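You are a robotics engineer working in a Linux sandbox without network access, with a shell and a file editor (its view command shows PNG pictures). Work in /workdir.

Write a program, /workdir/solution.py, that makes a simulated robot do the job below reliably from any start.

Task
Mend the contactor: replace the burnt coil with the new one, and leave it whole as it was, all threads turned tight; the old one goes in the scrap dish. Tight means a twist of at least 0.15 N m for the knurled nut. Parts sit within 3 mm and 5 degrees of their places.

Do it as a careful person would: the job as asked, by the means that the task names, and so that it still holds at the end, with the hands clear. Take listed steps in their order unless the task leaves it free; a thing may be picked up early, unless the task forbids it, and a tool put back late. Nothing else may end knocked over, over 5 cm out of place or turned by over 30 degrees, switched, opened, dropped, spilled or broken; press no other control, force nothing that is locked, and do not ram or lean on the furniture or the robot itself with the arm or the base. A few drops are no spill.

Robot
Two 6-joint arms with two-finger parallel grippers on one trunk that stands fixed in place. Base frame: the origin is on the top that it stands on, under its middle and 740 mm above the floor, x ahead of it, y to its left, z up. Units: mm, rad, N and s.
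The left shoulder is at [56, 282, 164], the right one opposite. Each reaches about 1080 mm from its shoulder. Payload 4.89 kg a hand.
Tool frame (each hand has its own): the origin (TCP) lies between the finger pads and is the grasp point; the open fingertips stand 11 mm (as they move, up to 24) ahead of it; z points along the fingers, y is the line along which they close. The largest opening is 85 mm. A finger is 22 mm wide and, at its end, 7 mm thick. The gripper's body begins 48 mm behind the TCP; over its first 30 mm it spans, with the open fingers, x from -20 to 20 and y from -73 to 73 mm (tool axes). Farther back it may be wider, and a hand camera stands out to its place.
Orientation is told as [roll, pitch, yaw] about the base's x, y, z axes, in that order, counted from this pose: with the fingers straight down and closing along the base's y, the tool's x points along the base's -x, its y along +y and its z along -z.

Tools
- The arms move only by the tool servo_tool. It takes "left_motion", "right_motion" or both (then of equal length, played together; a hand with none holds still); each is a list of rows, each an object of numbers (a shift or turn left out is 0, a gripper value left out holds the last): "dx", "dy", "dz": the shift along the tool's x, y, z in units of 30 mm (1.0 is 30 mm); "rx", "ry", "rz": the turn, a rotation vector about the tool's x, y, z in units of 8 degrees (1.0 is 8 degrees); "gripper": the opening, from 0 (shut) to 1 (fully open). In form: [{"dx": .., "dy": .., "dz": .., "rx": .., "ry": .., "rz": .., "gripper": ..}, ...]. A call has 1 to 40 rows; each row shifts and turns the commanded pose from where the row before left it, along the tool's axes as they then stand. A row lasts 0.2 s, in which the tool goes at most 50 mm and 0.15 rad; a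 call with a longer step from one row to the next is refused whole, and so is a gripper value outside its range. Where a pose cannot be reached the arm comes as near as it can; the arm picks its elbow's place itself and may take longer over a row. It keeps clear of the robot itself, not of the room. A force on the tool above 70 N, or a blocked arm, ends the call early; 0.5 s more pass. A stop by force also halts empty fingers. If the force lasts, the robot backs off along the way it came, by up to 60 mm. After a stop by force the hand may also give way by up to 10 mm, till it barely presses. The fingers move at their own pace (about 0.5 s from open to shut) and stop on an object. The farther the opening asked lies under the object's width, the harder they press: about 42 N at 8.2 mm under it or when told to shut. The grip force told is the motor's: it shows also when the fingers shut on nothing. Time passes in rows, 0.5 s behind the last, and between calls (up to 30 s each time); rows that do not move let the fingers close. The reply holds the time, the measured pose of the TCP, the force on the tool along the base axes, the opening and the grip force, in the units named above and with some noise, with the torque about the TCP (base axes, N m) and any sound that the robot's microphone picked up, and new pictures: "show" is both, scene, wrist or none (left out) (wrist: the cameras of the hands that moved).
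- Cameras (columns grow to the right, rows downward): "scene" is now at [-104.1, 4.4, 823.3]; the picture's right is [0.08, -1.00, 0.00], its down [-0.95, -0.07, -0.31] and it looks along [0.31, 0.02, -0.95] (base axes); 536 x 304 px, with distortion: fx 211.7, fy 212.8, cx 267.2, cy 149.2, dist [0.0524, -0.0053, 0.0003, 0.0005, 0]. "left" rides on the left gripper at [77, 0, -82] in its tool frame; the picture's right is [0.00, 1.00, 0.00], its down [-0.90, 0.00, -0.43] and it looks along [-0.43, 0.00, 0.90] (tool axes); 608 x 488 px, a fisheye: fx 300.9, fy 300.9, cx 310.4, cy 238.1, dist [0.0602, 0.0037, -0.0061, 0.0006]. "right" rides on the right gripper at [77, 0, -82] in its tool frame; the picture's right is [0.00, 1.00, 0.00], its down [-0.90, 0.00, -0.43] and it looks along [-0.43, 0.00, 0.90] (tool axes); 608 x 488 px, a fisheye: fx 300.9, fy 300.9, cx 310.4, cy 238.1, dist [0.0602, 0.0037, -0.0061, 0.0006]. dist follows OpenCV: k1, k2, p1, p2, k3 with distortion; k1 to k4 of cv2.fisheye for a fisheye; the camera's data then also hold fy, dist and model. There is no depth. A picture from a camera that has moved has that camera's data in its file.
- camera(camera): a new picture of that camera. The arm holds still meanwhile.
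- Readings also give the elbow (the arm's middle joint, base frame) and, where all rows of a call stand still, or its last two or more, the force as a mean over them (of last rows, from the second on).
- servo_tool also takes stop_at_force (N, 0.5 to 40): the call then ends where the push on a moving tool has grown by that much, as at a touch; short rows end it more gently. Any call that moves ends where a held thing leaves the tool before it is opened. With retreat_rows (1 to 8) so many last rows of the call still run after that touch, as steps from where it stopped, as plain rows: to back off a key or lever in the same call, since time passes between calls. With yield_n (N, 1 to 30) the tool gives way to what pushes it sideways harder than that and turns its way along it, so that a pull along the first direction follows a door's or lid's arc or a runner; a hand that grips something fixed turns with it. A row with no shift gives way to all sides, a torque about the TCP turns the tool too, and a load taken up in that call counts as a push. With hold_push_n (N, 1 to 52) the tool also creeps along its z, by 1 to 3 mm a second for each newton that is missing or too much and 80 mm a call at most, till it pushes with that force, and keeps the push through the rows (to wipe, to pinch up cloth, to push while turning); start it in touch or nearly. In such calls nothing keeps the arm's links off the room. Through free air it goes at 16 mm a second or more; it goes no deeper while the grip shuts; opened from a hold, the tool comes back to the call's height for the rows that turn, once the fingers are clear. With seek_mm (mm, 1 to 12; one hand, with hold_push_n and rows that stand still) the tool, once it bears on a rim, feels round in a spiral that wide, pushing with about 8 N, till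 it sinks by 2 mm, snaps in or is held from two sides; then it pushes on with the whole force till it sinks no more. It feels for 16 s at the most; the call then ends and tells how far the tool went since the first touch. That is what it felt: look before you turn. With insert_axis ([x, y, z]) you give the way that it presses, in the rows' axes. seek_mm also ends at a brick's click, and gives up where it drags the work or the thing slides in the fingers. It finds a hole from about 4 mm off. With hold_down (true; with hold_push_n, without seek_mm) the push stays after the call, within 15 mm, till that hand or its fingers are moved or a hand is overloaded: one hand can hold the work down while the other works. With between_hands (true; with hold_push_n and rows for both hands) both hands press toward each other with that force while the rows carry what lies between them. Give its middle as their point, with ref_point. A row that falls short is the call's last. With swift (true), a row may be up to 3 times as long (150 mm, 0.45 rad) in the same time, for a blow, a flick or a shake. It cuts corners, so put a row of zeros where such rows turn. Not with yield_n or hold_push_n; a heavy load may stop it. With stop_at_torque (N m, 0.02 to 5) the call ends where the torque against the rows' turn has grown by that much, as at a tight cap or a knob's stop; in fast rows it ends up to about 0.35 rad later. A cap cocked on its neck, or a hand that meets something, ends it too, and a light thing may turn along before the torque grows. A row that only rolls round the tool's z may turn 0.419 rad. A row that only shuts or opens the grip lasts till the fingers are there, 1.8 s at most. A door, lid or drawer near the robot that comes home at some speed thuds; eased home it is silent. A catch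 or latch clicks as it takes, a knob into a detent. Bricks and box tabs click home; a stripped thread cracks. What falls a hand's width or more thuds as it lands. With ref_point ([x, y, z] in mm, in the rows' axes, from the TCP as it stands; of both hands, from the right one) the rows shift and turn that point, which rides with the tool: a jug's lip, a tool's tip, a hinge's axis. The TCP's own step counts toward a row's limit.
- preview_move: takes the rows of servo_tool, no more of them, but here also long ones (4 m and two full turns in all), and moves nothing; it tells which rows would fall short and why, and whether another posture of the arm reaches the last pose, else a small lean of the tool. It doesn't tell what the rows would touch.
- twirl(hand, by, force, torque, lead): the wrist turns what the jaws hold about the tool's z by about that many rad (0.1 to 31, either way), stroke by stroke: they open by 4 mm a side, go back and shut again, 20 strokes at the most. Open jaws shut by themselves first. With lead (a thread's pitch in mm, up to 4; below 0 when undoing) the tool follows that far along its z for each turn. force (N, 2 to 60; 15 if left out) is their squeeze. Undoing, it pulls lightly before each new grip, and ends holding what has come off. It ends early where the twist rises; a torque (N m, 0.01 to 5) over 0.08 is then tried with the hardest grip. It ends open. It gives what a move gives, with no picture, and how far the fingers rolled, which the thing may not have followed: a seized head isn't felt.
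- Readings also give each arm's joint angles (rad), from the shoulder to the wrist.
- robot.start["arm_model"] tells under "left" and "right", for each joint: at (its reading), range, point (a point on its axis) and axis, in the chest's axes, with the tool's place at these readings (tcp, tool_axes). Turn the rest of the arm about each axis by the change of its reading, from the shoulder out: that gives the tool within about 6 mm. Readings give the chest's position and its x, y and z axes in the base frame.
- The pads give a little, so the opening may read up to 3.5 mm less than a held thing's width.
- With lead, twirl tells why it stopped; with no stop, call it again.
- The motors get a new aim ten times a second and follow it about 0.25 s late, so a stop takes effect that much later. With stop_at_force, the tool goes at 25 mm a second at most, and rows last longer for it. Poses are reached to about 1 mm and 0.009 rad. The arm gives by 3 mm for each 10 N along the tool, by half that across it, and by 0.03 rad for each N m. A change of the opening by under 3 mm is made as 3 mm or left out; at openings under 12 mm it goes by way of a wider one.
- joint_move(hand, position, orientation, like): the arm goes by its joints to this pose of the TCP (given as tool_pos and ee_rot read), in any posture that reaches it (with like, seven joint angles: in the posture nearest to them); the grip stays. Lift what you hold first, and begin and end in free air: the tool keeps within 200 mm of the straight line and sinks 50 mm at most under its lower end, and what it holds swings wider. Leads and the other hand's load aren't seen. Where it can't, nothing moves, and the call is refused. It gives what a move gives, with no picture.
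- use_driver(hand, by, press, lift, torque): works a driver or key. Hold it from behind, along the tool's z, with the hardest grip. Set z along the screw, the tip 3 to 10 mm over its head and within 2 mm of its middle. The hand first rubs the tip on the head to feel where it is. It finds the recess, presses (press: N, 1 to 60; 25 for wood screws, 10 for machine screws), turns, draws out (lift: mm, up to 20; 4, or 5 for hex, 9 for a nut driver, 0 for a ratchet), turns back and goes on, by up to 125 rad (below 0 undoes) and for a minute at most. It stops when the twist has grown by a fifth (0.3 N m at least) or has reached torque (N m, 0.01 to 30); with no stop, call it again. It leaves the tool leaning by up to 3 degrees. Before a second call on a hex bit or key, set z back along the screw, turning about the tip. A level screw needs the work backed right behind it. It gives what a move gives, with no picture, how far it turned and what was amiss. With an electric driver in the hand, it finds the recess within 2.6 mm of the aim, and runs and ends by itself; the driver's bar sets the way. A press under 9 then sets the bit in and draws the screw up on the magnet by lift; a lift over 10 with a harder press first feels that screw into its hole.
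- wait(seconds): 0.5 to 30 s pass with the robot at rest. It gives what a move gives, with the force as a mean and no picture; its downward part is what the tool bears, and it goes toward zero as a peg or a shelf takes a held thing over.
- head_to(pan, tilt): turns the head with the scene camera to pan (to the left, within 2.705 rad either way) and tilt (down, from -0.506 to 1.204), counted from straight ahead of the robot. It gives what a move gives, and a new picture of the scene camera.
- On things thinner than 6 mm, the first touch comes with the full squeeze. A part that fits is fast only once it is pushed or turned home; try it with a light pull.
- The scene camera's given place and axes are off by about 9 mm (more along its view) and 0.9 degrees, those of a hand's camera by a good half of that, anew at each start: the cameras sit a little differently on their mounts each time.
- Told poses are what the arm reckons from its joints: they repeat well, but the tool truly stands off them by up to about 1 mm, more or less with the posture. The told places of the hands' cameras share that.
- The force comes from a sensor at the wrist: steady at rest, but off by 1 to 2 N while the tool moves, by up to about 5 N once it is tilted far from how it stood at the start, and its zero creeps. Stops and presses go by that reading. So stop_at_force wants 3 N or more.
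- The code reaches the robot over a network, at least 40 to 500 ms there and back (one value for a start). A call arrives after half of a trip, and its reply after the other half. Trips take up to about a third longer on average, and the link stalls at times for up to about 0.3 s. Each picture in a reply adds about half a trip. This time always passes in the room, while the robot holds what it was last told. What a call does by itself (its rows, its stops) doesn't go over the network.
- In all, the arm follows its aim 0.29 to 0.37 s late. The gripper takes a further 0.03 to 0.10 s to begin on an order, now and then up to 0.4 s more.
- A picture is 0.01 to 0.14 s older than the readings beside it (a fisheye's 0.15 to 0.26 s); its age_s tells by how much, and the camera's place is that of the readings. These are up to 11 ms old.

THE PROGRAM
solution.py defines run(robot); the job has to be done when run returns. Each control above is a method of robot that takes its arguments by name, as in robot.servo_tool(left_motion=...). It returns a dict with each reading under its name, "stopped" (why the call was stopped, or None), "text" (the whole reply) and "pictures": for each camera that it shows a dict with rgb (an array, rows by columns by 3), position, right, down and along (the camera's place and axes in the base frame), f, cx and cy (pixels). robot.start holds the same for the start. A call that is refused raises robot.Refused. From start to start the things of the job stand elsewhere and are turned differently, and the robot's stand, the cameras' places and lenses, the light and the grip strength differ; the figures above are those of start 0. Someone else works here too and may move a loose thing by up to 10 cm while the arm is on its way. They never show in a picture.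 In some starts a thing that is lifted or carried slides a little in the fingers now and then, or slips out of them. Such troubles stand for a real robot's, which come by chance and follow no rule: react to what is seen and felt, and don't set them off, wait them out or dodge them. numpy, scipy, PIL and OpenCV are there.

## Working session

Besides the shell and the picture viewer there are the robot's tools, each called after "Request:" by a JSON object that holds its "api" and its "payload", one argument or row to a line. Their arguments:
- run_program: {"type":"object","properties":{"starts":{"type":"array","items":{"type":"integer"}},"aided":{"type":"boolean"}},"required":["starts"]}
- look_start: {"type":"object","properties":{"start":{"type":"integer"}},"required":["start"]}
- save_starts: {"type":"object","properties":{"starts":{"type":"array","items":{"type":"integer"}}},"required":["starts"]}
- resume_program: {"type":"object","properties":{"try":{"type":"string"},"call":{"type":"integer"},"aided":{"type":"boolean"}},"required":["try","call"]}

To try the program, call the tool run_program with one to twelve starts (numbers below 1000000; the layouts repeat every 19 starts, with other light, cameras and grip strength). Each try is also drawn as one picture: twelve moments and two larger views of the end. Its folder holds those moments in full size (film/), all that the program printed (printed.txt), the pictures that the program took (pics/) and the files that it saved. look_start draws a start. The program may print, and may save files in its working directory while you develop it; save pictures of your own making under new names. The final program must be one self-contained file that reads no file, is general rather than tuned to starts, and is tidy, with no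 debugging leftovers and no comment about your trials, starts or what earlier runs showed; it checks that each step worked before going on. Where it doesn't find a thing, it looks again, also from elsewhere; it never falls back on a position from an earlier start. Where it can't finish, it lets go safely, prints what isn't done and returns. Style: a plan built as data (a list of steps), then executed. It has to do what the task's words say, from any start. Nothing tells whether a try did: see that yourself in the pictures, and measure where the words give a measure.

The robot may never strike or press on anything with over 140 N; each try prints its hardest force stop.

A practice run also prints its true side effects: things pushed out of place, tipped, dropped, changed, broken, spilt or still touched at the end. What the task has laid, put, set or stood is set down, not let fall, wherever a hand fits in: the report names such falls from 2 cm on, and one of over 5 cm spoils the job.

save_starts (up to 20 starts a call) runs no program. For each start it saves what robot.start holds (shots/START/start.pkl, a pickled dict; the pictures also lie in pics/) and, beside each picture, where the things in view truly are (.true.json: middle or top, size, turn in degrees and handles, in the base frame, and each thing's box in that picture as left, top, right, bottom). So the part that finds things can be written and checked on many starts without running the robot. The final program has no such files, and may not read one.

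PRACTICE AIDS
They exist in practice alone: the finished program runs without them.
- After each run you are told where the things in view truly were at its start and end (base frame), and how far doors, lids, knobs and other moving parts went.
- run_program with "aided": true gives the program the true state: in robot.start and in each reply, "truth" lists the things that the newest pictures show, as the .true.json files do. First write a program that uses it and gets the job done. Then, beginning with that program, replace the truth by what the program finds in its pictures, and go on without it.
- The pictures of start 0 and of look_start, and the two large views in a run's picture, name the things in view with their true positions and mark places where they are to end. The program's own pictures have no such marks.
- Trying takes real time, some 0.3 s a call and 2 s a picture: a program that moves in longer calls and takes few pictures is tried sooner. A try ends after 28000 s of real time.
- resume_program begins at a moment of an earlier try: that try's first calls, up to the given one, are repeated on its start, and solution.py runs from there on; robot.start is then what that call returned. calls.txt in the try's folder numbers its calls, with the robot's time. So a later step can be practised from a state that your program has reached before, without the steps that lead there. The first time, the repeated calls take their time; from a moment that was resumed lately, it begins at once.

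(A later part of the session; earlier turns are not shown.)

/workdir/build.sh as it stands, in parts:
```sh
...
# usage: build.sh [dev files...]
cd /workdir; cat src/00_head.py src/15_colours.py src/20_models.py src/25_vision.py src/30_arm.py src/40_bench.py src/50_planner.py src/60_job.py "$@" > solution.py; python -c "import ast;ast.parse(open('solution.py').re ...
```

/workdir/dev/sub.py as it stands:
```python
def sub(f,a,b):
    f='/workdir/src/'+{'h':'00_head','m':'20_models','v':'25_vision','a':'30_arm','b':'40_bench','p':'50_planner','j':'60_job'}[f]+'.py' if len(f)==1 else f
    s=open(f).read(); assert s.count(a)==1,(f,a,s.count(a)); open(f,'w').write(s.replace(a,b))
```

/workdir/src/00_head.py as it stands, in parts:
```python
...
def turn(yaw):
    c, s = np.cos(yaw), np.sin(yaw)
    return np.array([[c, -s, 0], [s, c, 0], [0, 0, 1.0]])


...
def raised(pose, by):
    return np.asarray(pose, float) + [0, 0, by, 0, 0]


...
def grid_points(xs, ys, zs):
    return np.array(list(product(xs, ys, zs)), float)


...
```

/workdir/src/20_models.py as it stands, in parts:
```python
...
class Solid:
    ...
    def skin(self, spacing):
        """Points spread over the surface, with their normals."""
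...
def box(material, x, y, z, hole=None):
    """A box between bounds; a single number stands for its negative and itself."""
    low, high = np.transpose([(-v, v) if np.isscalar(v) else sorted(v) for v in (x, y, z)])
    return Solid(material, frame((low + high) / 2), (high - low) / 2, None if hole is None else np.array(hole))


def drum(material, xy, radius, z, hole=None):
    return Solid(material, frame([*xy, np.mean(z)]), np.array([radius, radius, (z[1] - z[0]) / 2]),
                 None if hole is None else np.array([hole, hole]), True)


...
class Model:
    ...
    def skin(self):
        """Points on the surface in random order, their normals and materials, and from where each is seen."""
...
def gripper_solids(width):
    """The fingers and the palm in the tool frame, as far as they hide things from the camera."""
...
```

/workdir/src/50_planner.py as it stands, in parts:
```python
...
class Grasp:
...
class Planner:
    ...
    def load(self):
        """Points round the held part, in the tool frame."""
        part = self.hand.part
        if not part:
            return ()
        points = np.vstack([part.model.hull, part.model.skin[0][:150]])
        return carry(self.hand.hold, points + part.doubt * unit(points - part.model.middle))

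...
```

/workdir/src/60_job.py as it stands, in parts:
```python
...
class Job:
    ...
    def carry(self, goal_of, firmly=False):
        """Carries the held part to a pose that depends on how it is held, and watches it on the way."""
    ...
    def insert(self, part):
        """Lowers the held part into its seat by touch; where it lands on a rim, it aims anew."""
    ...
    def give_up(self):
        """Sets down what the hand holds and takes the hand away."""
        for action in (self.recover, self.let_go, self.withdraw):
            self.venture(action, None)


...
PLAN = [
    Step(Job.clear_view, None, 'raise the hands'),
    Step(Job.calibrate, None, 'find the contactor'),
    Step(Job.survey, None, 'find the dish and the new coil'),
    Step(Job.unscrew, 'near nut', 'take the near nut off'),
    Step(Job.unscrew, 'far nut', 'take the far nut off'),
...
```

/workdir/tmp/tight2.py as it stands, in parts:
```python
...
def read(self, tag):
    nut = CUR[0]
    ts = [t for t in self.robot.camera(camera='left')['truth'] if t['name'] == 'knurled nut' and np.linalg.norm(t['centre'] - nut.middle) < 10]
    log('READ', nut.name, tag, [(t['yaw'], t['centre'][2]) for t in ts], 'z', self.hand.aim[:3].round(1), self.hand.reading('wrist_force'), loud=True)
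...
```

```bash
cd /workdir && cat src/20_models.py
```

```text
# ---------------------------------------------------------------- models of the things

@dataclass
class Solid:
    """A box or a cylinder of one material, perhaps with a hole along its z."""
    material: str
    place: np.ndarray
    half: np.ndarray
    hole: np.ndarray = None
    round: bool = False

    def at(self, place):
        return replace(self, place=place @ self.place)

    def grown(self, by):
        return replace(self, half=self.half + by)

    @property
    def corners(self):
        return carry(self.place, grid_points(*[(-half, half) for half in self.half]))

    def crossing(self, start, rays, half):
        """Where rays enter and leave the endless prism with these half widths."""
        if self.round:
            square = (rays[:, :2] ** 2).sum(1)
            middle = -(rays[:, :2] @ start[:2]) / square
            chord = middle ** 2 - (start[:2] @ start[:2] - half[0] ** 2) / square
            chord = np.sign(chord) * np.sqrt(np.abs(chord))
            return middle - chord, middle + chord
        middle, chord = -start[:2] / rays[:, :2], half[:2] / np.abs(rays[:, :2])
        return (middle - chord).max(1), (middle + chord).min(1)

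    def hit(self, eye, rays):
        """How far each ray runs till it meets the solid."""
        start, rays = (eye - self.place[:3, 3]) @ self.place[:3, :3], rays @ self.place[:3, :3] + 1e-12
        enter, leave = self.crossing(start, rays, self.half)
        middle, chord = -start[2] / rays[:, 2], self.half[2] / np.abs(rays[:, 2])
        enter, leave = np.maximum(enter, middle - chord), np.minimum(leave, middle + chord)
        if self.hole is not None:
            first, last = self.crossing(start, rays, self.hole)
            enter = np.where((first < enter) & (enter < last), last, enter)
        return np.where((enter < leave) & (leave > 0), np.maximum(enter, 0), np.inf)

    def distance(self, points):
        local = np.abs((points - self.place[:3, 3]) @ self.place[:3, :3])

        def outside(half):
            if self.round:
                return np.hypot(local[..., 0], local[..., 1]) - half[0]
            x, y = local[..., 0] - half[0], local[..., 1] - half[1]
            return np.hypot(np.maximum(x, 0), np.maximum(y, 0)) + np.minimum(np.maximum(x, y), 0)
        side, end = outside(self.half), local[..., 2] - self.half[2]
        if self.hole is not None:
            side = np.maximum(side, -outside(self.hole))
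        return np.hypot(np.maximum(side, 0), np.maximum(end, 0)) + np.minimum(np.maximum(side, end), 0)

    def rim(self, half, shares):
        """Points round the prism's outline, with their outward normals, and its length."""
        if self.round:
            normals = np.c_[np.cos(2 * PI * shares), np.sin(2 * PI * shares), 0 * shares]
            return half[0] * normals, normals, 2 * PI * half[0]
        corners = np.array([[1, -1], [1, 1], [-1, 1], [-1, -1], [1, -1]]) * half[:2]
        marks = np.r_[0, np.cumsum(np.abs(np.diff(corners, axis=0)).sum(1))]
        way = shares * marks[-1]
        angle = (np.searchsorted(marks, way, 'right') - 1) * PI / 2
        return (np.c_[np.interp(way, marks, corners[:, 0]), np.interp(way, marks, corners[:, 1]), 0 * way],
                np.c_[np.cos(angle), np.sin(angle), 0 * way], marks[-1])

    def skin(self, spacing):
        """Points spread over the surface, with their normals."""
        def spread(area):
            count = int(area / spacing ** 2 + 0.5)
            return (np.arange(count) + 0.5) / max(count, 1), np.arange(count) * 0.618034 % 1
        points, normals = [], []
        for half, sign in ((self.half, 1), (self.hole, -1)):
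            if half is not None:
                length = self.rim(half, np.zeros(1))[2]
                around, up = spread(2 * self.half[2] * length)
                wall, outward, _ = self.rim(half, around)
                points.append(wall + np.outer(2 * up - 1, self.half[2] * UP))
                normals.append(sign * outward)
        for sign in (-1, 1):
            face = np.c_[2 * np.transpose(spread(4 * self.half[0] * self.half[1])) - 1]
            points.append(np.c_[face, np.full(len(face), sign)] * self.half)
            normals.append(np.tile(sign * UP, (len(face), 1)))
        points, normals = carry(self.place, np.vstack(points)), np.vstack(normals) @ self.place[:3, :3].T
        real = self.distance(points) < 1e-3
        return points[real], normals[real]

    def edges(self, eye, spacing):
        """Points on the edges and on the outline as seen from the eye, with their directions."""
        def steps(length):
            count = int(length / spacing + 0.5)
            return (np.arange(count) + 0.5) / max(count, 1)
        points, directions, rise = [], [], self.half[2] * UP
        for half in (self.half, self.hole):
            if half is None:
                continue
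            rim, outward, _ = self.rim(half, steps(self.rim(half, np.zeros(1))[2]))
            for sign in (1, -1) if self.half[2] > 0.3 else (1,):
                points.append(rim + sign * rise)
                directions.append(np.cross(UP, outward))
            if self.round:
                x, y, _ = (eye - self.place[:3, 3]) @ self.place[:3, :3]
                angles = np.arctan2(y, x) + np.arccos(min(half[0] / np.hypot(x, y), 1)) * np.array([-1, 1])
                corners = self.rim(half, angles / (2 * PI))[0]
            else:
                corners = grid_points([-half[0], half[0]], [-half[1], half[1]], [0])
            line = np.outer(2 * steps(2 * self.half[2]) - 1, rise)
            points.append((corners[:, None] + line).reshape(-1, 3))
            directions.append(np.tile(UP, (len(points[-1]), 1)))
        return carry(self.place, np.vstack(points)), np.vstack(directions) @ self.place[:3, :3].T


def box(material, x, y, z, hole=None):
    """A box between bounds; a single number stands for its negative and itself."""
    low, high = np.transpose([(-v, v) if np.isscalar(v) else sorted(v) for v in (x, y, z)])
    return Solid(material, frame((low + high) / 2), (high - low) / 2, None if hole is None else np.array(hole))


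def drum(material, xy, radius, z, hole=None):
    return Solid(material, frame([*xy, np.mean(z)]), np.array([radius, radius, (z[1] - z[0]) / 2]),
                 None if hole is None else np.array([hole, hole]), True)


def bar(start, end, half, across=(1.0, 0, 0), round=False, beyond=0.0):
    """A piece of the robot between two points."""
    along = np.subtract(end, start)
    length = np.linalg.norm(along)
    side = np.cross(along, np.add(across, 1e-6))
    side /= np.linalg.norm(side)
    axes = np.c_[np.cross(side, along / length), side, along / length]
    return Solid('any', frame(np.add(start, end) / 2, axes), np.r_[half, length / 2 + beyond], None, round)


def cast(solids, eye, rays):
    """For each ray, how far it runs and the index of the solid that it meets (-1 for none)."""
    depth, index = np.full(len(rays), np.inf), np.full(len(rays), -1)
    for number, solid in enumerate(solids):
        way = solid.place[:3, 3] - eye
        clear = way @ way - solid.half @ solid.half
        near = np.flatnonzero(rays @ way > np.sqrt(clear)) if clear > 0 else np.arange(len(rays))
        if len(near):
            run = solid.hit(eye, rays[near])
            first = run < depth[near]
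            depth[near[first]], index[near[first]] = run[first], number
    return depth, index


def gaps(solids, points, enough=30.0):
    """How far each point is from the nearest of these solids, counted up to what is enough."""
    flat = points.reshape(-1, 3)
    least, low, high = np.full(len(flat), enough), flat.min(0), flat.max(0)
    for solid in solids:
        middle, reach = solid.place[:3, 3], np.abs(solid.place[:3, :3]) @ solid.half + enough
        if (middle + reach > low).all() and (middle - reach < high).all():
            near = np.flatnonzero(flat[:, 2] < middle[2] + reach[2])
            least[near] = np.minimum(least[near], solid.distance(flat[near]))
    return least.reshape(points.shape[:-1])


@dataclass
class Mark:
    """A stripe or a label on a model's -x side: a band that is redder than the plain band beside it."""
    x: float
    height: float
    plain: float
    redder: float
    least_pixels_per_mm: float


class Model:
    """The shape and the materials of a thing."""

    def __init__(self, *solids, mark=None):
        self.solids, self.mark = solids, mark
        corners = np.vstack([solid.corners for solid in solids if solid.material != 'mat'])
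        self.low, self.high = corners.min(0), corners.max(0)
        self.middle, self.size = (self.low + self.high) / 2, self.high - self.low
        self.radius = np.linalg.norm(self.size) / 2
        self.round = all(solid.round for solid in solids)

    def at(self, place):
        return [solid.at(place) for solid in self.solids]

    @cached_property
    def skin(self):
        """Points on the surface in random order, their normals and materials, and from where each is seen."""
        spacing = self.radius / 10
        pieces = [solid.skin(spacing) for solid in self.solids]
        points, normals = (np.vstack(column) for column in zip(*pieces))
        materials = np.concatenate([np.full(len(piece[0]), MATERIALS.index(solid.material))
                                    for solid, piece in zip(self.solids, pieces)])
        bare = np.min([solid.distance(points + 0.05 * normals) for solid in self.solids], 0) > 0
        order = np.random.default_rng(0).permutation(np.flatnonzero(bare))
        points, normals, materials = points[order], normals[order], materials[order]
        seen = []
        for eye in self.middle + 6 * self.radius * DIRECTIONS:
            way = points - eye
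            run = np.linalg.norm(way, axis=1)
            behind = ((way * normals).sum(1) > -0.05 * run)
            seen.append(behind | (cast(self.solids, eye, way / run[:, None])[0] > run - 0.3))
        return points, normals, materials, np.array(seen)

    @cached_property
    def hull(self):
        """The corners of the convex hull."""
        points = np.vstack([solid.edges(self.middle + 1e3, 2.0)[0] if solid.round else solid.corners
                            for solid in self.solids if solid.material != 'mat'])
        return points[ConvexHull(points).vertices]

    @cached_property
    def rests(self):
        """The directions that point up when the thing lies at rest."""
        weight = np.average([solid.place[:3, 3] for solid in self.solids], 0,
                            [solid.half.prod() for solid in self.solids])
        faces = ConvexHull(self.hull).equations
        feet = weight - (faces[:, :3] @ weight + faces[:, 3])[:, None] * faces[:, :3]
        rests = [UP]
        for up in -faces[(feet @ faces[:, :3].T + faces[:, 3]).max(1) < 0.3, :3]:
            up = np.array([np.hypot(*up[:2]), 0, up[2]]) if self.round else up
            if (np.array(rests) @ up).max() < 0.99:
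                rests.append(up)
        return np.array(rests)

    def laid(self, places, floor):
        """The same places, raised or lowered till the thing touches a level floor."""
        places = places.copy()
        places[..., 2, 3] = floor - (places[..., 2, :3] @ self.hull.T).min(-1)
        return places

    def rested(self, place, floor):
        """The nearest place in which the thing lies at rest on a level floor."""
        rests, middle = self.rests @ place[:3, :3].T, carry(place, self.middle)
        level = Rotation.align_vectors([UP], [rests[np.argmax(rests[:, 2])]])[0].as_matrix()
        return self.laid(frame(middle, level) @ frame(-middle) @ place, floor)


def spread_directions(count):
    index = np.arange(count) + 0.5
    z, angle = 1 - 2 * index / count, PI * (1 + 5 ** 0.5) * index
    return np.c_[np.sqrt(1 - z * z) * np.cos(angle), np.sqrt(1 - z * z) * np.sin(angle), z]


def coil_model(flange, winding, mark=None):
    hole = (6.55, 8.7)
    return Model(box(flange, 16.9, 19, (0, 1.9), hole), box(flange, 16.9, 19, (26.1, 28), hole),
                 box(winding, 15.7, 18.1, (1.9, 26.1), hole),
                 *[box('brass', (15.7 * s, 23 * s), (11.5 * s, 16.5 * s), (24.5, 25.9)) for s in SIGNS], mark=mark)


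def fingertip(width):
    """How far the fingertips stand ahead of the TCP."""
    return 24 - 13 * (width / FULL_OPEN) ** 2.6


def gripper_solids(width):
    """The fingers and the palm in the tool frame, as far as they hide things from the camera."""
    tip, pad = fingertip(width), width / 2
    solids = [box('any', 21, 42, (-110, -47))]
    for s in SIGNS:
        solids += [box('any', 11.5, (s * pad, s * (pad + 8)), (tip - 38, tip + 0.5)),
                   box('any', 9, (s * (pad + 7), s * (pad + 15)), (tip - 40, tip - 5)),
                   box('any', 15, (s * (pad + 2), s * (pad + 35)), (tip - 54, tip - 37)),
                   bar([0, s * (pad + 7), tip - 44], [0, s * 13, -84], (20, 7), beyond=5),
                   bar([0, s * (pad + 25), tip - 46], [0, s * (60 + width / 10), -84], (16, 9), beyond=7)]
    return solids


@cache
def gripper_points(width):
    """Points on the skin of the gripper and of its camera, in the tool frame."""
    points = [drum('any', (0, 0), 38, (-200, -85)).skin(22)[0]]
    for solid in gripper_solids(width) + [box('any', (-56, -30), 20, (-122, -78)), box('any', (40, 96), 17, (-112, -74))]:
        spacing = np.linalg.norm(solid.half) / 2.4
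        points += [solid.corners, solid.edges(UP, spacing)[0], solid.skin(1.5 * spacing)[0]]
    return np.vstack(points)


DIRECTIONS = spread_directions(120)
SIGNS = (-1, 1)
STUDS = [(-31, 19), (31, -19)]
NUT = Model(drum('dark', (0, 0), 11.75, (9.7, 17), hole=2.5), drum('dark', (0, 0), 6.3, (0, 9.7), hole=2.5))
COVER = Model(
    box('white', 40, 28, (0, 59.5), hole=(37.5, 25.5)), box('white', 40, 28, (59.5, 62)),
    box('orange', 5, 7, (62, 62.1)), box('orange', (-40.1, -40), 20, (3, 8.6)),
    *[drum('metal', (15.5 * s, y), 4.8, (62, 62.1)) for s in SIGNS for y in (-16, 0, 16)],
    *[drum('metal', xy, 4, (62, 62.1)) for xy in STUDS],
    *[box('black', (40 * s, 40.1 * s), (y - 5, y + 5), (37.2, 48)) for s in SIGNS for y in (-16, 0, 16)],
    *[box('metal', 19, (28 * s, 28.1 * s), (8, 35)) for s in SIGNS], box('metal', 37.5, 25.5, (59.3, 59.5)),
    mark=Mark(40.1, 5.8, 14, 0.07, 0.15))
ARMATURE = Model(
    box('dark', 13.9, 19.9, (23.5, 36)), box('iron', 24, 7.7, (18, 25.5)), box('iron', 5.5, 7.7, (0, 18)),
    *[box('iron', (20 * s, 24 * s), 7.7, (0, 18)) for s in SIGNS],
    *[box('metal', (13.9 * s, 20 * s), (y - 3, y + 3), (32.5, 34.8)) for s in SIGNS for y in (-13, 0, 13)])
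NEW_COIL, BURNT_COIL = coil_model('white', 'blue', Mark(15.7, 12, 18, 0.26, 0.6)), coil_model('brown', 'brown')
BASE = Model(
    box('plate', 59.7, 64.9, (0, 3.5)), box('dark', 40, 28, (3.5, 23.8), hole=(37.3, 25.3)),
    box('dark', 37.3, 25.3, (3.5, 12)), box('orange', (-40.1, -40), 20, (7.2, 14.7)),
    *[box('iron', x, 7.7, (12, 32)) for x in (5.5, (20, 24.2), (-20, -24.2))],
    *[box('brass', (18.5 * s, 23 * s), (11.5 * s, 16.5 * s), (12, 40)) for s in SIGNS],
    *[drum('metal', xy, 2.5, (12, 100)) for xy in STUDS],
    *[drum('metal', (48 * s, 53 * t), 4.3, (3.5, 3.9)) for s in SIGNS for t in SIGNS])
WHOLE = Model(*BASE.solids[:2], *BASE.solids[-4:], *COVER.at(frame([0, 0, 24])),
              *[solid for xy in STUDS for solid in NUT.at(frame([*xy, 86]))], mark=Mark(40.1, 29.8, 38, 0.07, 0.15))
DISH = Model(box('yellow', 65, 55, (4, 28), hole=(62, 52)), box('yellow', 65, 55, (0, 4)))
LEAFLET = Model(
    *[replace(bar([96 * s, 0, 0], [0, 0, 265], (2, 210)), material='paper') for s in SIGNS],
    box('mat', (-150, -102), 270, (0, 0.1)), *[box('mat', (-102, -30), (216 * s, 270 * s), (0, 0.1)) for s in SIGNS])
CAMERA_STAND = [drum('any', (0, 0), 51, (0, 62)), drum('any', (0, 0), 33, (0, 90)),
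                box('any', (-105, 69), 27, (84, 108)), bar([-8, 0, 105], [-165, 0, 800], (23, 23), round=True)]
TABLE = box('any', 2000, 2000, (-100, 0))
```

```bash
cd /workdir && python - <<'E'
import sys; sys.path.insert(0,'dev')
from sub import sub
sub('m','''    points = [drum('any', (0, 0), 38, (-200, -85)).skin(22)[0]]
    for solid in gripper_solids(width) + [box('any', (-56, -30), 20, (-122, -78)), box('any', (40, 96), 17, (-112, -74))]:
''','''    points = [drum('any', (0, 0), 38, (-200, -85)).skin(22)[0]]
    fittings = [box('any', (-56, -30), 20, (-122, -78)), box('any', (40, 96), 17, (-112, -74))]
    for solid in gripper_solids(width) + fittings:
''')
sub('v','''        bands = carry(place, [grid_points([side * mark.x], -side * np.linspace(0, 12, 21), z + np.linspace(-1.5, 1.5, 5))
                              for z in (mark.height, mark.plain)])
''','''        along, up = -side * np.linspace(0, 12, 21), np.linspace(-1.5, 1.5, 5)
        bands = carry(place, [grid_points([side * mark.x], along, z + up) for z in (mark.height, mark.plain)])
''')
sub('p','''        lead = [np.r_[aim[:2], 350, aim[3:]], np.array([300, 0, 350, np.clip(first[3], -3, 1.5), 0]), raised(first, 120)]
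''','''        middle = np.array([300, 0, 350, np.clip(first[3], -3, 1.5), 0])
        lead = [np.r_[aim[:2], 350, aim[3:]], middle, raised(first, 120)]
''')
sub('p','''                        options += [(merit + gain + 0.2 * spare + 0.6 * overlap - 0.3 * abs(aside) - 0.5 * abs(wound)
                                     - 4 * (pitch ** 2 + (pitch + swing) ** 2), Grasp(pose, opening, width, hold, swing))
''','''                        worth = merit + 0.2 * spare + 0.6 * overlap - 0.3 * abs(aside) - 0.5 * abs(wound)
                        options += [(worth + gain - 4 * (pitch ** 2 + (pitch + swing) ** 2),
                                     Grasp(pose, opening, width, hold, swing))
''')
sub('p','''        options = [(merit - (12 if upright else 1) * abs(angle), np.r_[spot - turn(aligned + angle) @ foot, aligned + angle, pitch])
''','''        options = [(merit - (12 if upright else 1) * abs(angle),
                    np.r_[spot - turn(aligned + angle) @ foot, aligned + angle, pitch])
''')
sub('j','''        except Failure as failure:
            job.give_up()
            print(f'Stopped: {failure}. Not done: {"; ".join(left.words for left in PLAN[number:])}.')
''','''        except Exception as trouble:
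            print(f'Stopped: {trouble}. Not done: {"; ".join(left.words for left in PLAN[number:])}.')
            job.give_up()
''')
E
sed -i 's|cat src/00_head.py src/15_colours.py src/20_models.py src/25_vision.py src/30_arm.py src/40_bench.py src/50_planner.py src/60_job.py "$@" > solution.py|(cat src/00_head.py; for f in src/15_colours.py src/20_models.py src/25_vision.py src/30_arm.py src/40_bench.py src/50_planner.py src/60_job.py "$@"; do echo; cat $f; done) > solution.py|' build.sh
./build.sh; awk 'length>120 {print FILENAME": "FNR": "length}' solution.py; python -m pyflakes solution.py 2>&1 | head; grep -n -B4 -A2 '^# -----\|^# Each' solution.py | head -90; python - <<'E'
import ast,re
s=open('/workdir/solution.py').read(); t=ast.parse(s)
names=[n.name for n in ast.walk(t) if isinstance(n,(ast.FunctionDef,ast.ClassDef))]
names+=[x.id for n in t.body if isinstance(n,ast.Assign) for y in n.targets for x in ast.walk(y) if isinstance(x,ast.Name)]
names+=[a.asname or a.name for n in t.body if isinstance(n,(ast.Import,ast.ImportFrom)) for a in n.names]
print([n for n in names if len(re.findall(r'\b'+n+r'\b',s))<2])
print(re.findall(r'open\(|truth|pickle|print\(',s))
E
```

```text
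1974 solution.py
python3.13: No module named pyflakes
28-class Failure(Exception):
29-    """Something has not gone as planned."""
30-
31-
32:# ---------------------------------------------------------------- geometry
33-
34-def turn(yaw):
--
85-def unit(vectors):
86-    return vectors / (np.linalg.norm(vectors, axis=-1, keepdims=True) + 1e-9)
87-
88-
89:# Each material's colours as (share, redness, blueness, brightness, and the spreads of these three).
90-COLOURS = {
91-    'mat': [(0.85, 0, 0, 0, 0.022, 0.022, 0.17), (0.1, 0.02, -0.03, -0.35, 0.035, 0.04, 0.25),
--
106-}
107-MATERIALS = ['any', *COLOURS]
108-
109-
110:# ---------------------------------------------------------------- models of the things
111-
112-@dataclass
--
421-                box('any', (-105, 69), 27, (84, 108)), bar([-8, 0, 105], [-165, 0, 800], (23, 23), round=True)]
422-TABLE = box('any', 2000, 2000, (-100, 0))
423-
424-
425:# ---------------------------------------------------------------- seeing
426-
427-def rigid(change):
--
755-
756-MOUNT_SPREAD = np.array([4, 4, 8, 0.008, 0.008, 0.008])
757-
758-
759:# ---------------------------------------------------------------- the arm
760-
761-def rod_distance(points, start, end):
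--
933-    def grip(self, width):
934-        self.play([{'gripper': float(min(width / FULL_OPEN, 1))}])
935-
936-
937:# ---------------------------------------------------------------- what is known of the bench
938-
939-@dataclass(eq=False)
--
1152-            part.place = mark_in_front([view], model, best.place, self.scenery(part))
1153-        return seen
1154-
1155-
1156:# ---------------------------------------------------------------- planning
1157-
1158-def best_first(options, gap_of, least, enough):
--
1435-                return free[0, 3], free[-1, 3]
1436-        raise Failure('there is no room to turn the nut')
1437-
1438-
1439:# ---------------------------------------------------------------- the job
1440-
1441-SURVEY_POSES = [(260, 150, 350, 0, 0.2), (260, -40, 350, 0, 0.2), (280, -220, 370, 0, 0.2), (330, 260, 380, 0, 0),
[]
['print(', 'print(']
```

Request:
{"api": "run_program", "payload": {
  "starts": [100,101,102,103,104,105,106,107,108,109]
}}

```text
start 100: the program ran to its end; ended at 1129 s after 465 calls; force stops 0; side effects: none; picture: runs/032_start100/film.png
truly, at the start (base frame, mm): new coil middle [173.0, -32.0, 14.0], turned 43.0 degrees; contactor cover middle [310.0, 40.0, 55.0], turned -90.0 degrees; knurled nut middle [279.0, 59.0, 95.0], turned -90.0 degrees; knurled nut middle [341.0, 21.0, 95.0], turned -90.0 degrees; con scrap top [341.0, -227.0, 4.0], turned -101.0 degrees; contactor leaflet middle [595.0, 18.0, 133.0], turned -93.0 degrees; scrap dish middle [341.0, -227.0, 14.0], turned -101.0 degrees
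truly, at the end (base frame, mm): contactor cover middle [310.0, 39.0, 55.0], turned -90.0 degrees; knurled nut middle [279.0, 59.0, 95.0], turned -158.0 degrees; knurled nut middle [341.0, 21.0, 95.0], turned 155.0 degrees; burnt coil middle [341.0, -227.0, 18.0], turned -89.0 degrees; con scrap top [341.0, -227.0, 4.0], turned -101.0 degrees; scrap dish middle [341.0, -227.0, 14.0], turned -101.0 degrees; contactor leaflet middle [595.0, 18.0, 133.0], turned -93.0 degrees
The contactor is mended.

start 101: the program ran to its end; ended at 1033 s after 459 calls; force stops 0; side effects: none; picture: runs/032_start101/film.png
truly, at the start (base frame, mm): new coil middle [132.0, 45.0, 14.0], turned -22.0 degrees; contactor cover middle [260.0, 90.0, 55.0], turned -90.0 degrees; knurled nut middle [229.0, 109.0, 95.0], turned -90.0 degrees; knurled nut middle [291.0, 71.0, 95.0], turned -90.0 degrees; con scrap top [287.0, -64.0, 4.0], turned -15.0 degrees; contactor leaflet middle [532.0, 45.0, 133.0], turned -98.0 degrees; scrap dish middle [287.0, -64.0, 14.0], turned -15.0 degrees
truly, at the end (base frame, mm): contactor cover middle [260.0, 90.0, 55.0], turned -90.0 degrees; knurled nut middle [229.0, 109.0, 95.0], turned 111.0 degrees; knurled nut middle [291.0, 71.0, 95.0], turned 73.0 degrees; burnt coil middle [287.0, -64.0, 18.0], turned -60.0 degrees; con scrap top [287.0, -64.0, 4.0], turned -15.0 degrees; scrap dish middle [287.0, -64.0, 14.0], turned -15.0 degrees; contactor leaflet middle [532.0, 45.0, 133.0], turned -98.0 degrees
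The contactor is mended.

start 102: the program ran to its end; ended at 1108 s after 497 calls; force stops 0; side effects: none; picture: runs/032_start102/film.png
truly, at the start (base frame, mm): new coil middle [87.0, -13.0, 14.0], turned 83.0 degrees; contactor cover middle [210.0, 40.0, 55.0], turned -90.0 degrees; knurled nut middle [179.0, 59.0, 95.0], turned -90.0 degrees; knurled nut middle [241.0, 21.0, 95.0], turned -90.0 degrees; con scrap top [257.0, -219.0, 4.0], turned -99.0 degrees; contactor leaflet middle [489.0, 83.0, 133.0], turned -96.0 degrees; scrap dish middle [257.0, -219.0, 14.0], turned -99.0 degrees
truly, at the end (base frame, mm): contactor cover middle [210.0, 39.0, 55.0], turned -90.0 degrees; knurled nut middle [179.0, 59.0, 95.0], turned -158.0 degrees; knurled nut middle [241.0, 21.0, 95.0], turned -18.0 degrees; burnt coil middle [257.0, -217.0, 18.0], turned 120.0 degrees; con scrap top [258.0, -219.0, 4.0], turned -99.0 degrees; scrap dish middle [258.0, -219.0, 14.0], turned -99.0 degrees; contactor leaflet middle [489.0, 83.0, 133.0], turned -96.0 degrees
The contactor is mended.

start 103: the program ran to its end; ended at 1079 s after 502 calls; force stops 0; side effects: none; picture: runs/032_start103/film.png
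truly, at the start (base frame, mm): new coil middle [150.0, -71.0, 14.0], turned -57.0 degrees; contactor cover middle [310.0, 90.0, 55.0], turned -90.0 degrees; knurled nut middle [279.0, 109.0, 95.0], turned -90.0 degrees; knurled nut middle [341.0, 71.0, 95.0], turned -90.0 degrees; con scrap top [338.0, -129.0, 4.0], turned -152.0 degrees; contactor leaflet middle [569.0, 111.0, 133.0], turned -88.0 degrees; scrap dish middle [338.0, -129.0, 14.0], turned -152.0 degrees
truly, at the end (base frame, mm): contactor cover middle [309.0, 90.0, 55.0], turned -90.0 degrees; knurled nut middle [279.0, 109.0, 95.0], turned 78.0 degrees; knurled nut middle [341.0, 71.0, 95.0], turned 112.0 degrees; burnt coil middle [337.0, -130.0, 18.0], turned -120.0 degrees; con scrap top [338.0, -129.0, 4.0], turned -152.0 degrees; scrap dish middle [338.0, -129.0, 14.0], turned -152.0 degrees; contactor leaflet middle [569.0, 111.0, 133.0], turned -88.0 degrees
The contactor is mended.

start 104: the program ran to its end; ended at 1576 s after 662 calls; force stops 0; side effects: none; picture: runs/032_start104/film.png
truly, at the start (base frame, mm): new coil middle [83.0, 65.0, 14.0], turned -10.0 degrees; contactor cover middle [210.0, 40.0, 55.0], turned -90.0 degrees; knurled nut middle [179.0, 59.0, 95.0], turned -90.0 degrees; knurled nut middle [241.0, 21.0, 95.0], turned -90.0 degrees; con scrap top [243.0, -193.0, 4.0], turned -76.0 degrees; contactor leaflet middle [480.0, 33.0, 133.0], turned -92.0 degrees; scrap dish middle [243.0, -193.0, 14.0], turned -76.0 degrees
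truly, at the end (base frame, mm): contactor cover middle [210.0, 39.0, 55.0], turned -90.0 degrees; knurled nut middle [179.0, 59.0, 95.0], turned -172.0 degrees; knurled nut middle [241.0, 21.0, 95.0], turned 152.0 degrees; burnt coil middle [242.0, -194.0, 18.0], turned -61.0 degrees; con scrap top [243.0, -193.0, 4.0], turned -76.0 degrees; scrap dish middle [243.0, -193.0, 14.0], turned -76.0 degrees; contactor leaflet middle [480.0, 33.0, 133.0], turned -92.0 degrees
The contactor is mended.

start 105: the program ran to its end; ended at 984 s after 441 calls; force stops 0; side effects: none; picture: runs/032_start105/film.png
truly, at the start (base frame, mm): new coil middle [176.0, 99.0, 14.0], turned 176.0 degrees; contactor cover middle [260.0, 40.0, 55.0], turned -90.0 degrees; knurled nut middle [229.0, 59.0, 95.0], turned -90.0 degrees; knurled nut middle [291.0, 21.0, 95.0], turned -90.0 degrees; con scrap top [307.0, -140.0, 4.0], turned -94.0 degrees; contactor leaflet middle [535.0, 35.0, 133.0], turned -94.0 degrees; scrap dish middle [307.0, -140.0, 14.0], turned -94.0 degrees
truly, at the end (base frame, mm): contactor cover middle [260.0, 40.0, 55.0], turned -90.0 degrees; knurled nut middle [229.0, 59.0, 95.0], turned 156.0 degrees; knurled nut middle [291.0, 21.0, 95.0], turned 95.0 degrees; burnt coil middle [307.0, -141.0, 18.0], turned -90.0 degrees; con scrap top [307.0, -140.0, 4.0], turned -94.0 degrees; scrap dish middle [307.0, -140.0, 14.0], turned -94.0 degrees; contactor leaflet middle [535.0, 35.0, 133.0], turned -94.0 degrees
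The contactor is mended.

start 106: the program ran to its end; ended at 1088 s after 452 calls; force stops 0; side effects: none; picture: runs/032_start106/film.png
truly, at the start (base frame, mm): new coil middle [102.0, -66.0, 14.0], turned 42.0 degrees; contactor cover middle [260.0, 90.0, 55.0], turned -90.0 degrees; knurled nut middle [229.0, 109.0, 95.0], turned -90.0 degrees; knurled nut middle [291.0, 71.0, 95.0], turned -90.0 degrees; con scrap top [332.0, -58.0, 4.0], turned -77.0 degrees; contactor leaflet middle [537.0, 16.0, 133.0], turned -91.0 degrees; scrap dish middle [332.0, -58.0, 14.0], turned -77.0 degrees
truly, at the end (base frame, mm): contactor cover middle [261.0, 90.0, 55.0], turned -90.0 degrees; knurled nut middle [229.0, 109.0, 95.0], turned 126.0 degrees; knurled nut middle [291.0, 71.0, 95.0], turned 104.0 degrees; burnt coil middle [332.0, -60.0, 18.0], turned -90.0 degrees; con scrap top [332.0, -58.0, 4.0], turned -77.0 degrees; scrap dish middle [332.0, -58.0, 14.0], turned -77.0 degrees; contactor leaflet middle [537.0, 16.0, 133.0], turned -91.0 degrees
The contactor is mended.

start 107: the program ran to its end; ended at 1190 s after 471 calls; force stops 0; side effects: none; picture: runs/032_start107/film.png
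truly, at the start (base frame, mm): new coil middle [296.0, 229.0, 14.0], turned -154.0 degrees; contactor cover middle [310.0, 90.0, 55.0], turned -90.0 degrees; knurled nut middle [279.0, 109.0, 95.0], turned -90.0 degrees; knurled nut middle [341.0, 71.0, 95.0], turned -90.0 degrees; con scrap top [311.0, -115.0, 4.0], turned -111.0 degrees; contactor leaflet middle [573.0, 148.0, 133.0], turned -88.0 degrees; scrap dish middle [311.0, -115.0, 14.0], turned -111.0 degrees
truly, at the end (base frame, mm): contactor cover middle [310.0, 90.0, 55.0], turned -90.0 degrees; knurled nut middle [279.0, 109.0, 95.0], turned -41.0 degrees; knurled nut middle [341.0, 71.0, 95.0], turned 139.0 degrees; burnt coil middle [311.0, -117.0, 18.0], turned -90.0 degrees; con scrap top [311.0, -115.0, 4.0], turned -111.0 degrees; scrap dish middle [311.0, -115.0, 14.0], turned -111.0 degrees; contactor leaflet middle [573.0, 148.0, 133.0], turned -88.0 degrees
The contactor is mended.

start 108: the program ran to its end; ended at 1095 s after 442 calls; force stops 0; side effects: none; picture: runs/032_start108/film.png
truly, at the start (base frame, mm): new coil middle [165.0, -71.0, 14.0], turned -59.0 degrees; contactor cover middle [260.0, 90.0, 55.0], turned -90.0 degrees; knurled nut middle [229.0, 109.0, 95.0], turned -90.0 degrees; knurled nut middle [291.0, 71.0, 95.0], turned -90.0 degrees; con scrap top [304.0, -123.0, 4.0], turned 15.0 degrees; contactor leaflet middle [547.0, 142.0, 133.0], turned -88.0 degrees; scrap dish middle [304.0, -123.0, 14.0], turned 15.0 degrees
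truly, at the end (base frame, mm): contactor cover middle [260.0, 89.0, 55.0], turned -90.0 degrees; knurled nut middle [229.0, 109.0, 95.0], turned 44.0 degrees; knurled nut middle [291.0, 71.0, 95.0], turned 60.0 degrees; burnt coil middle [304.0, -123.0, 18.0], turned -120.0 degrees; con scrap top [304.0, -123.0, 4.0], turned 15.0 degrees; scrap dish middle [304.0, -123.0, 14.0], turned 15.0 degrees; contactor leaflet middle [547.0, 142.0, 133.0], turned -88.0 degrees
The contactor is mended.

start 109: the program ran to its end; ended at 1148 s after 497 calls; force stops 0; side effects: none; picture: runs/032_start109/film.png
truly, at the start (base frame, mm): new coil middle [130.0, 24.0, 14.0], turned 46.0 degrees; contactor cover middle [310.0, 140.0, 55.0], turned -90.0 degrees; knurled nut middle [279.0, 159.0, 95.0], turned -90.0 degrees; knurled nut middle [341.0, 121.0, 95.0], turned -90.0 degrees; con scrap top [371.0, -70.0, 4.0], turned -135.0 degrees; scrap dish middle [371.0, -70.0, 14.0], turned -135.0 degrees; contactor leaflet middle [593.0, 164.0, 133.0], turned -86.0 degrees
truly, at the end (base frame, mm): contactor cover middle [310.0, 140.0, 55.0], turned -90.0 degrees; knurled nut middle [279.0, 159.0, 95.0], turned -127.0 degrees; knurled nut middle [341.0, 121.0, 95.0], turned 112.0 degrees; burnt coil middle [370.0, -71.0, 18.0], turned -90.0 degrees; con scrap top [371.0, -70.0, 4.0], turned -135.0 degrees; scrap dish middle [371.0, -70.0, 14.0], turned -135.0 degrees; contactor leaflet middle [593.0, 164.0, 133.0], turned -86.0 degrees
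The contactor is mended.
```

```bash
cd /workdir && cmp solution.py runs/032_start100/solution.py && ls runs/032_start104 runs/032_start104/film; ls runs/032_start104/pics | head -8; for s in 100 101 102 103 104 105 106 107 108 109; do echo $s $(ls runs/032_start$s/pics/*left.png | wc -l) $(grep -c twirl runs/032_start$s/calls.txt) $(grep -c joint_move runs/032_start$s/calls.txt); done; head -12 runs/032_start104/calls.txt; cat $(ls runs/032_start104/pics/*left.json | sed -n 20p) | cut -c1-600
```

```text
runs/032_start104:
calls.txt
film
film.png
pics
printed.txt
solution.py

runs/032_start104/film:
00_0s.png
01_38s.png
02_93s.png
03_164s.png
04_257s.png
05_358s.png
06_502s.png
07_713s.png
08_942s.png
09_1171s.png
10_1374s.png
11_1576s.png
000_left.json
000_left.png
000_right.json
000_right.png
000_scene.json
000_scene.png
010_left.json
010_left.png
100 86 20 22
101 91 21 22
102 94 20 21
103 98 20 22
104 118 20 21
105 84 20 21
106 88 20 21
107 87 22 24
108 85 20 21
109 94 20 21
1 1.6 s servo_tool
2 3.2 s servo_tool
3 7.4 s servo_tool
4 10.0 s servo_tool
5 11.2 s joint_move
6 11.6 s preview_move
7 13.5 s servo_tool
8 13.9 s camera
9 14.5 s preview_move
10 16.9 s servo_tool
11 17.2 s camera
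12 21.9 s preview_move
{"position": [243.2, 131.8, 141.1], "right": [-0.0015, 1.0, 0.0011], "down": [0.9031, 0.0008, 0.4295], "along": [0.4295, 0.0016, -0.9031], "f": 300.9, "cx": 310.4, "cy": 238.1, "fy": 300.9, "dist": [0.0602, 0.0037, -0.0061, 0.0006], "model": "fisheye", "age_s": 0.211}
```

View /workdir/runs/032_start104/film.png

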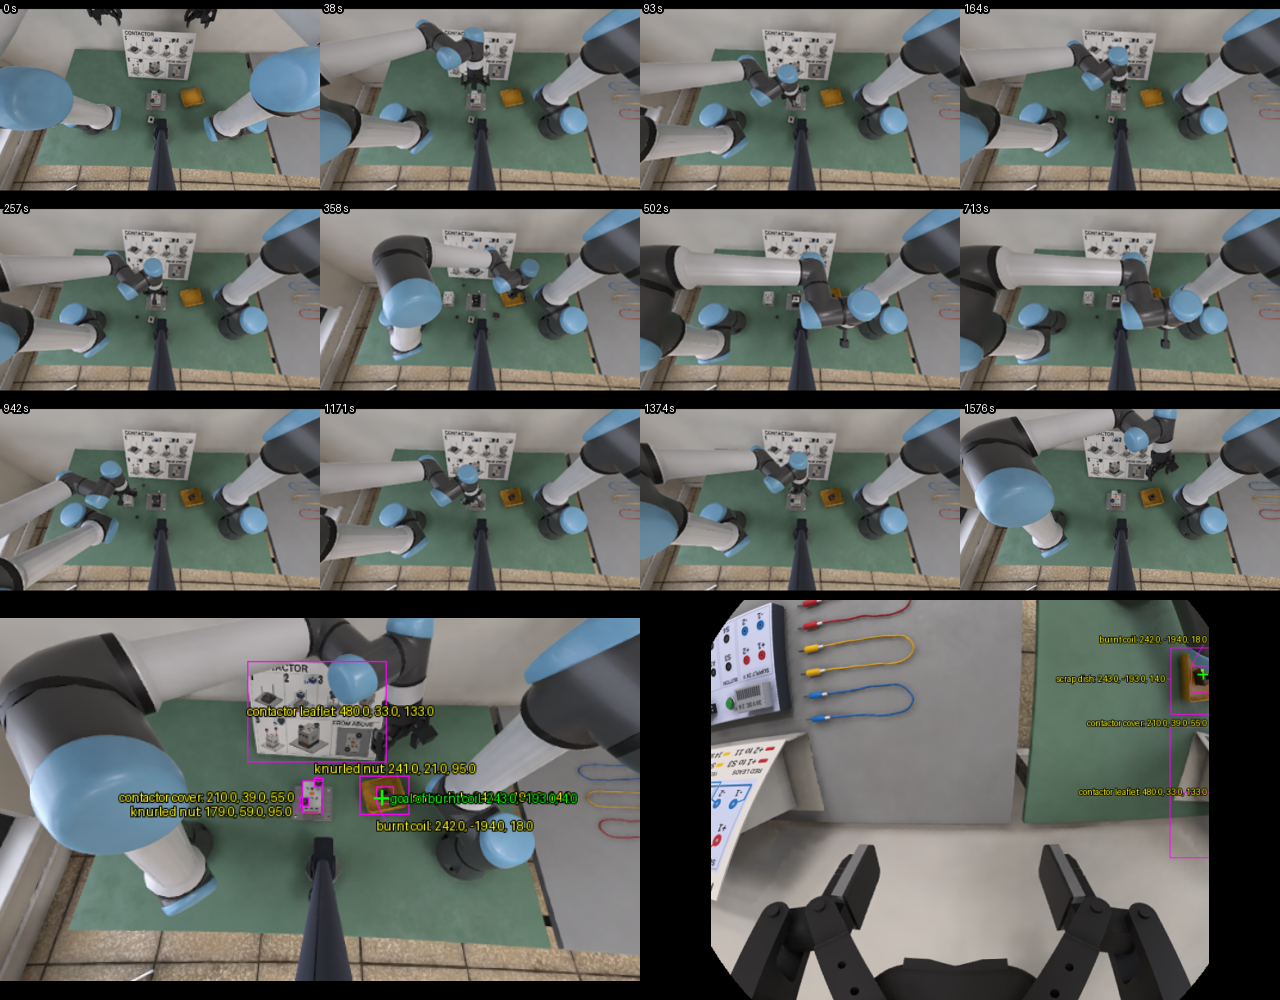

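```bash
cd /workdir && cat > dev/sheet.py <<'E'
# usage: sheet.py inner RUNPREFIX s:x:y ... | sheet.py span RUN t0 t1
import sys, glob, json, numpy as np
from PIL import Image, ImageDraw
def pics(run):
    times = {int(l.split()[0]): float(l.split()[1]) for l in open(f'runs/{run}/calls.txt')}
    out = []
    for f in sorted(glob.glob(f'runs/{run}/pics/*_left.json'), key=lambda f: int(f.split('/')[-1].split('_')[0])):
        j = json.load(open(f)); r, d, a = (np.array(j[k]) for k in ('right', 'down', 'along'))
        x, z = -.903 * d - .43 * a, -.43 * d + .903 * a
        out.append(dict(f=f[:-4] + 'png', j=j, tcp=np.array(j['position']) - 77 * x + 82 * z, n=int(f.split('/')[-1].split('_')[0])))
    cams = [int(l.split()[0]) for l in open(f'runs/{run}/calls.txt') if 'camera' in l]
    for p, c in zip(out[1:], cams): p['t'] = times[c]
    return out[1:]
def crop(p, point, half, size, label):
    j = p['j']; v = np.array([j['right'], j['down'], j['along']]) @ (np.array(point) - j['position'])
    r = np.hypot(*v[:2]); th = np.arctan2(r, v[2]); c = v[:2] / r * th * (1 + .06 * th * th) * j['f'] + [j['cx'], j['cy']]
    im = Image.open(p['f']).convert('RGB').crop((c[0] - half, c[1] - half, c[0] + half, c[1] + half)).resize((size, size), Image.LANCZOS)
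    im = Image.fromarray((255 * (np.array(im) / 255) ** .7).astype(np.uint8)[::-1, ::-1].copy()); ImageDraw.Draw(im).text((3, 3), label, fill='red'); return im
def save(ims, cols, name):
    s = ims[0].size[0]; out = Image.new('RGB', (cols * s, -(-len(ims) // cols) * s))
    for i, im in enumerate(ims): out.paste(im, (i % cols * s, i // cols * s))
    out.save(name)
if sys.argv[1] == 'inner':
    ims = []
    for a in sys.argv[3:]:
        s, x, y = map(int, a.split(':')); ps = pics(f'{sys.argv[2]}_start{s}')
        on = [np.hypot(*(p['tcp'][:2] - [x, y])) < 7 for p in ps]
        ends = [p for p, a, b in zip(ps, on, on[1:] + [False]) if a and not b]
        print(s, [(round(p['t']), round(p['tcp'][2])) for p in ends])
        ims += [crop(p, [x, y, z], h, 200, f"{s} {p['t']:.0f}s") for p, z, h in zip(ends[-3:], (35, 55, 65), (90, 95, 135))]
    save(ims, 6, 'tmp/inner.png')
else:
    ps = [p for p in pics(sys.argv[2]) if float(sys.argv[3]) <= p['t'] <= float(sys.argv[4])]
    save([crop(p, p['tcp'] - [0, 0, 25], 135, 160, f"{p['t']:.0f}s {p['tcp'].round().astype(int)}") for p in ps], 8, 'tmp/span.png')
E
python dev/sheet.py inner 032 100:310:40 101:260:90 102:210:40 103:310:90 104:210:40 105:260:40 106:260:90 107:310:90 108:260:90 109:310:140; python dev/sheet.py span 032_start104 440 920
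```

```text
100 [(279, 157), (342, 103), (374, 86), (443, 84), (479, 114), (515, 123)]
101 [(42, 129), (256, 157), (285, 103), (317, 99), (382, 84), (415, 113), (450, 122)]
102 [(26, 133), (40, 129), (243, 156), (272, 103), (304, 99), (460, 84), (489, 114), (524, 121)]
103 [(246, 155), (272, 88), (301, 85), (352, 84), (423, 107), (473, 114), (506, 123)]
104 [(38, 188), (267, 156), (301, 87), (344, 99), (417, 84), (932, 114), (974, 122)]
105 [(39, 129), (246, 156), (271, 88), (301, 99), (362, 84), (393, 114), (426, 122)]
106 [(30, 134), (45, 129), (269, 157), (302, 103), (334, 99), (400, 85), (437, 114), (475, 122)]
107 [(250, 119), (319, 156), (357, 103), (396, 99), (454, 84), (495, 114), (539, 122)]
108 [(31, 134), (47, 128), (274, 157), (308, 103), (340, 84), (406, 84), (445, 114), (484, 122)]
109 [(43, 129), (250, 156), (280, 103), (309, 84), (373, 83), (407, 113), (543, 122)]
```

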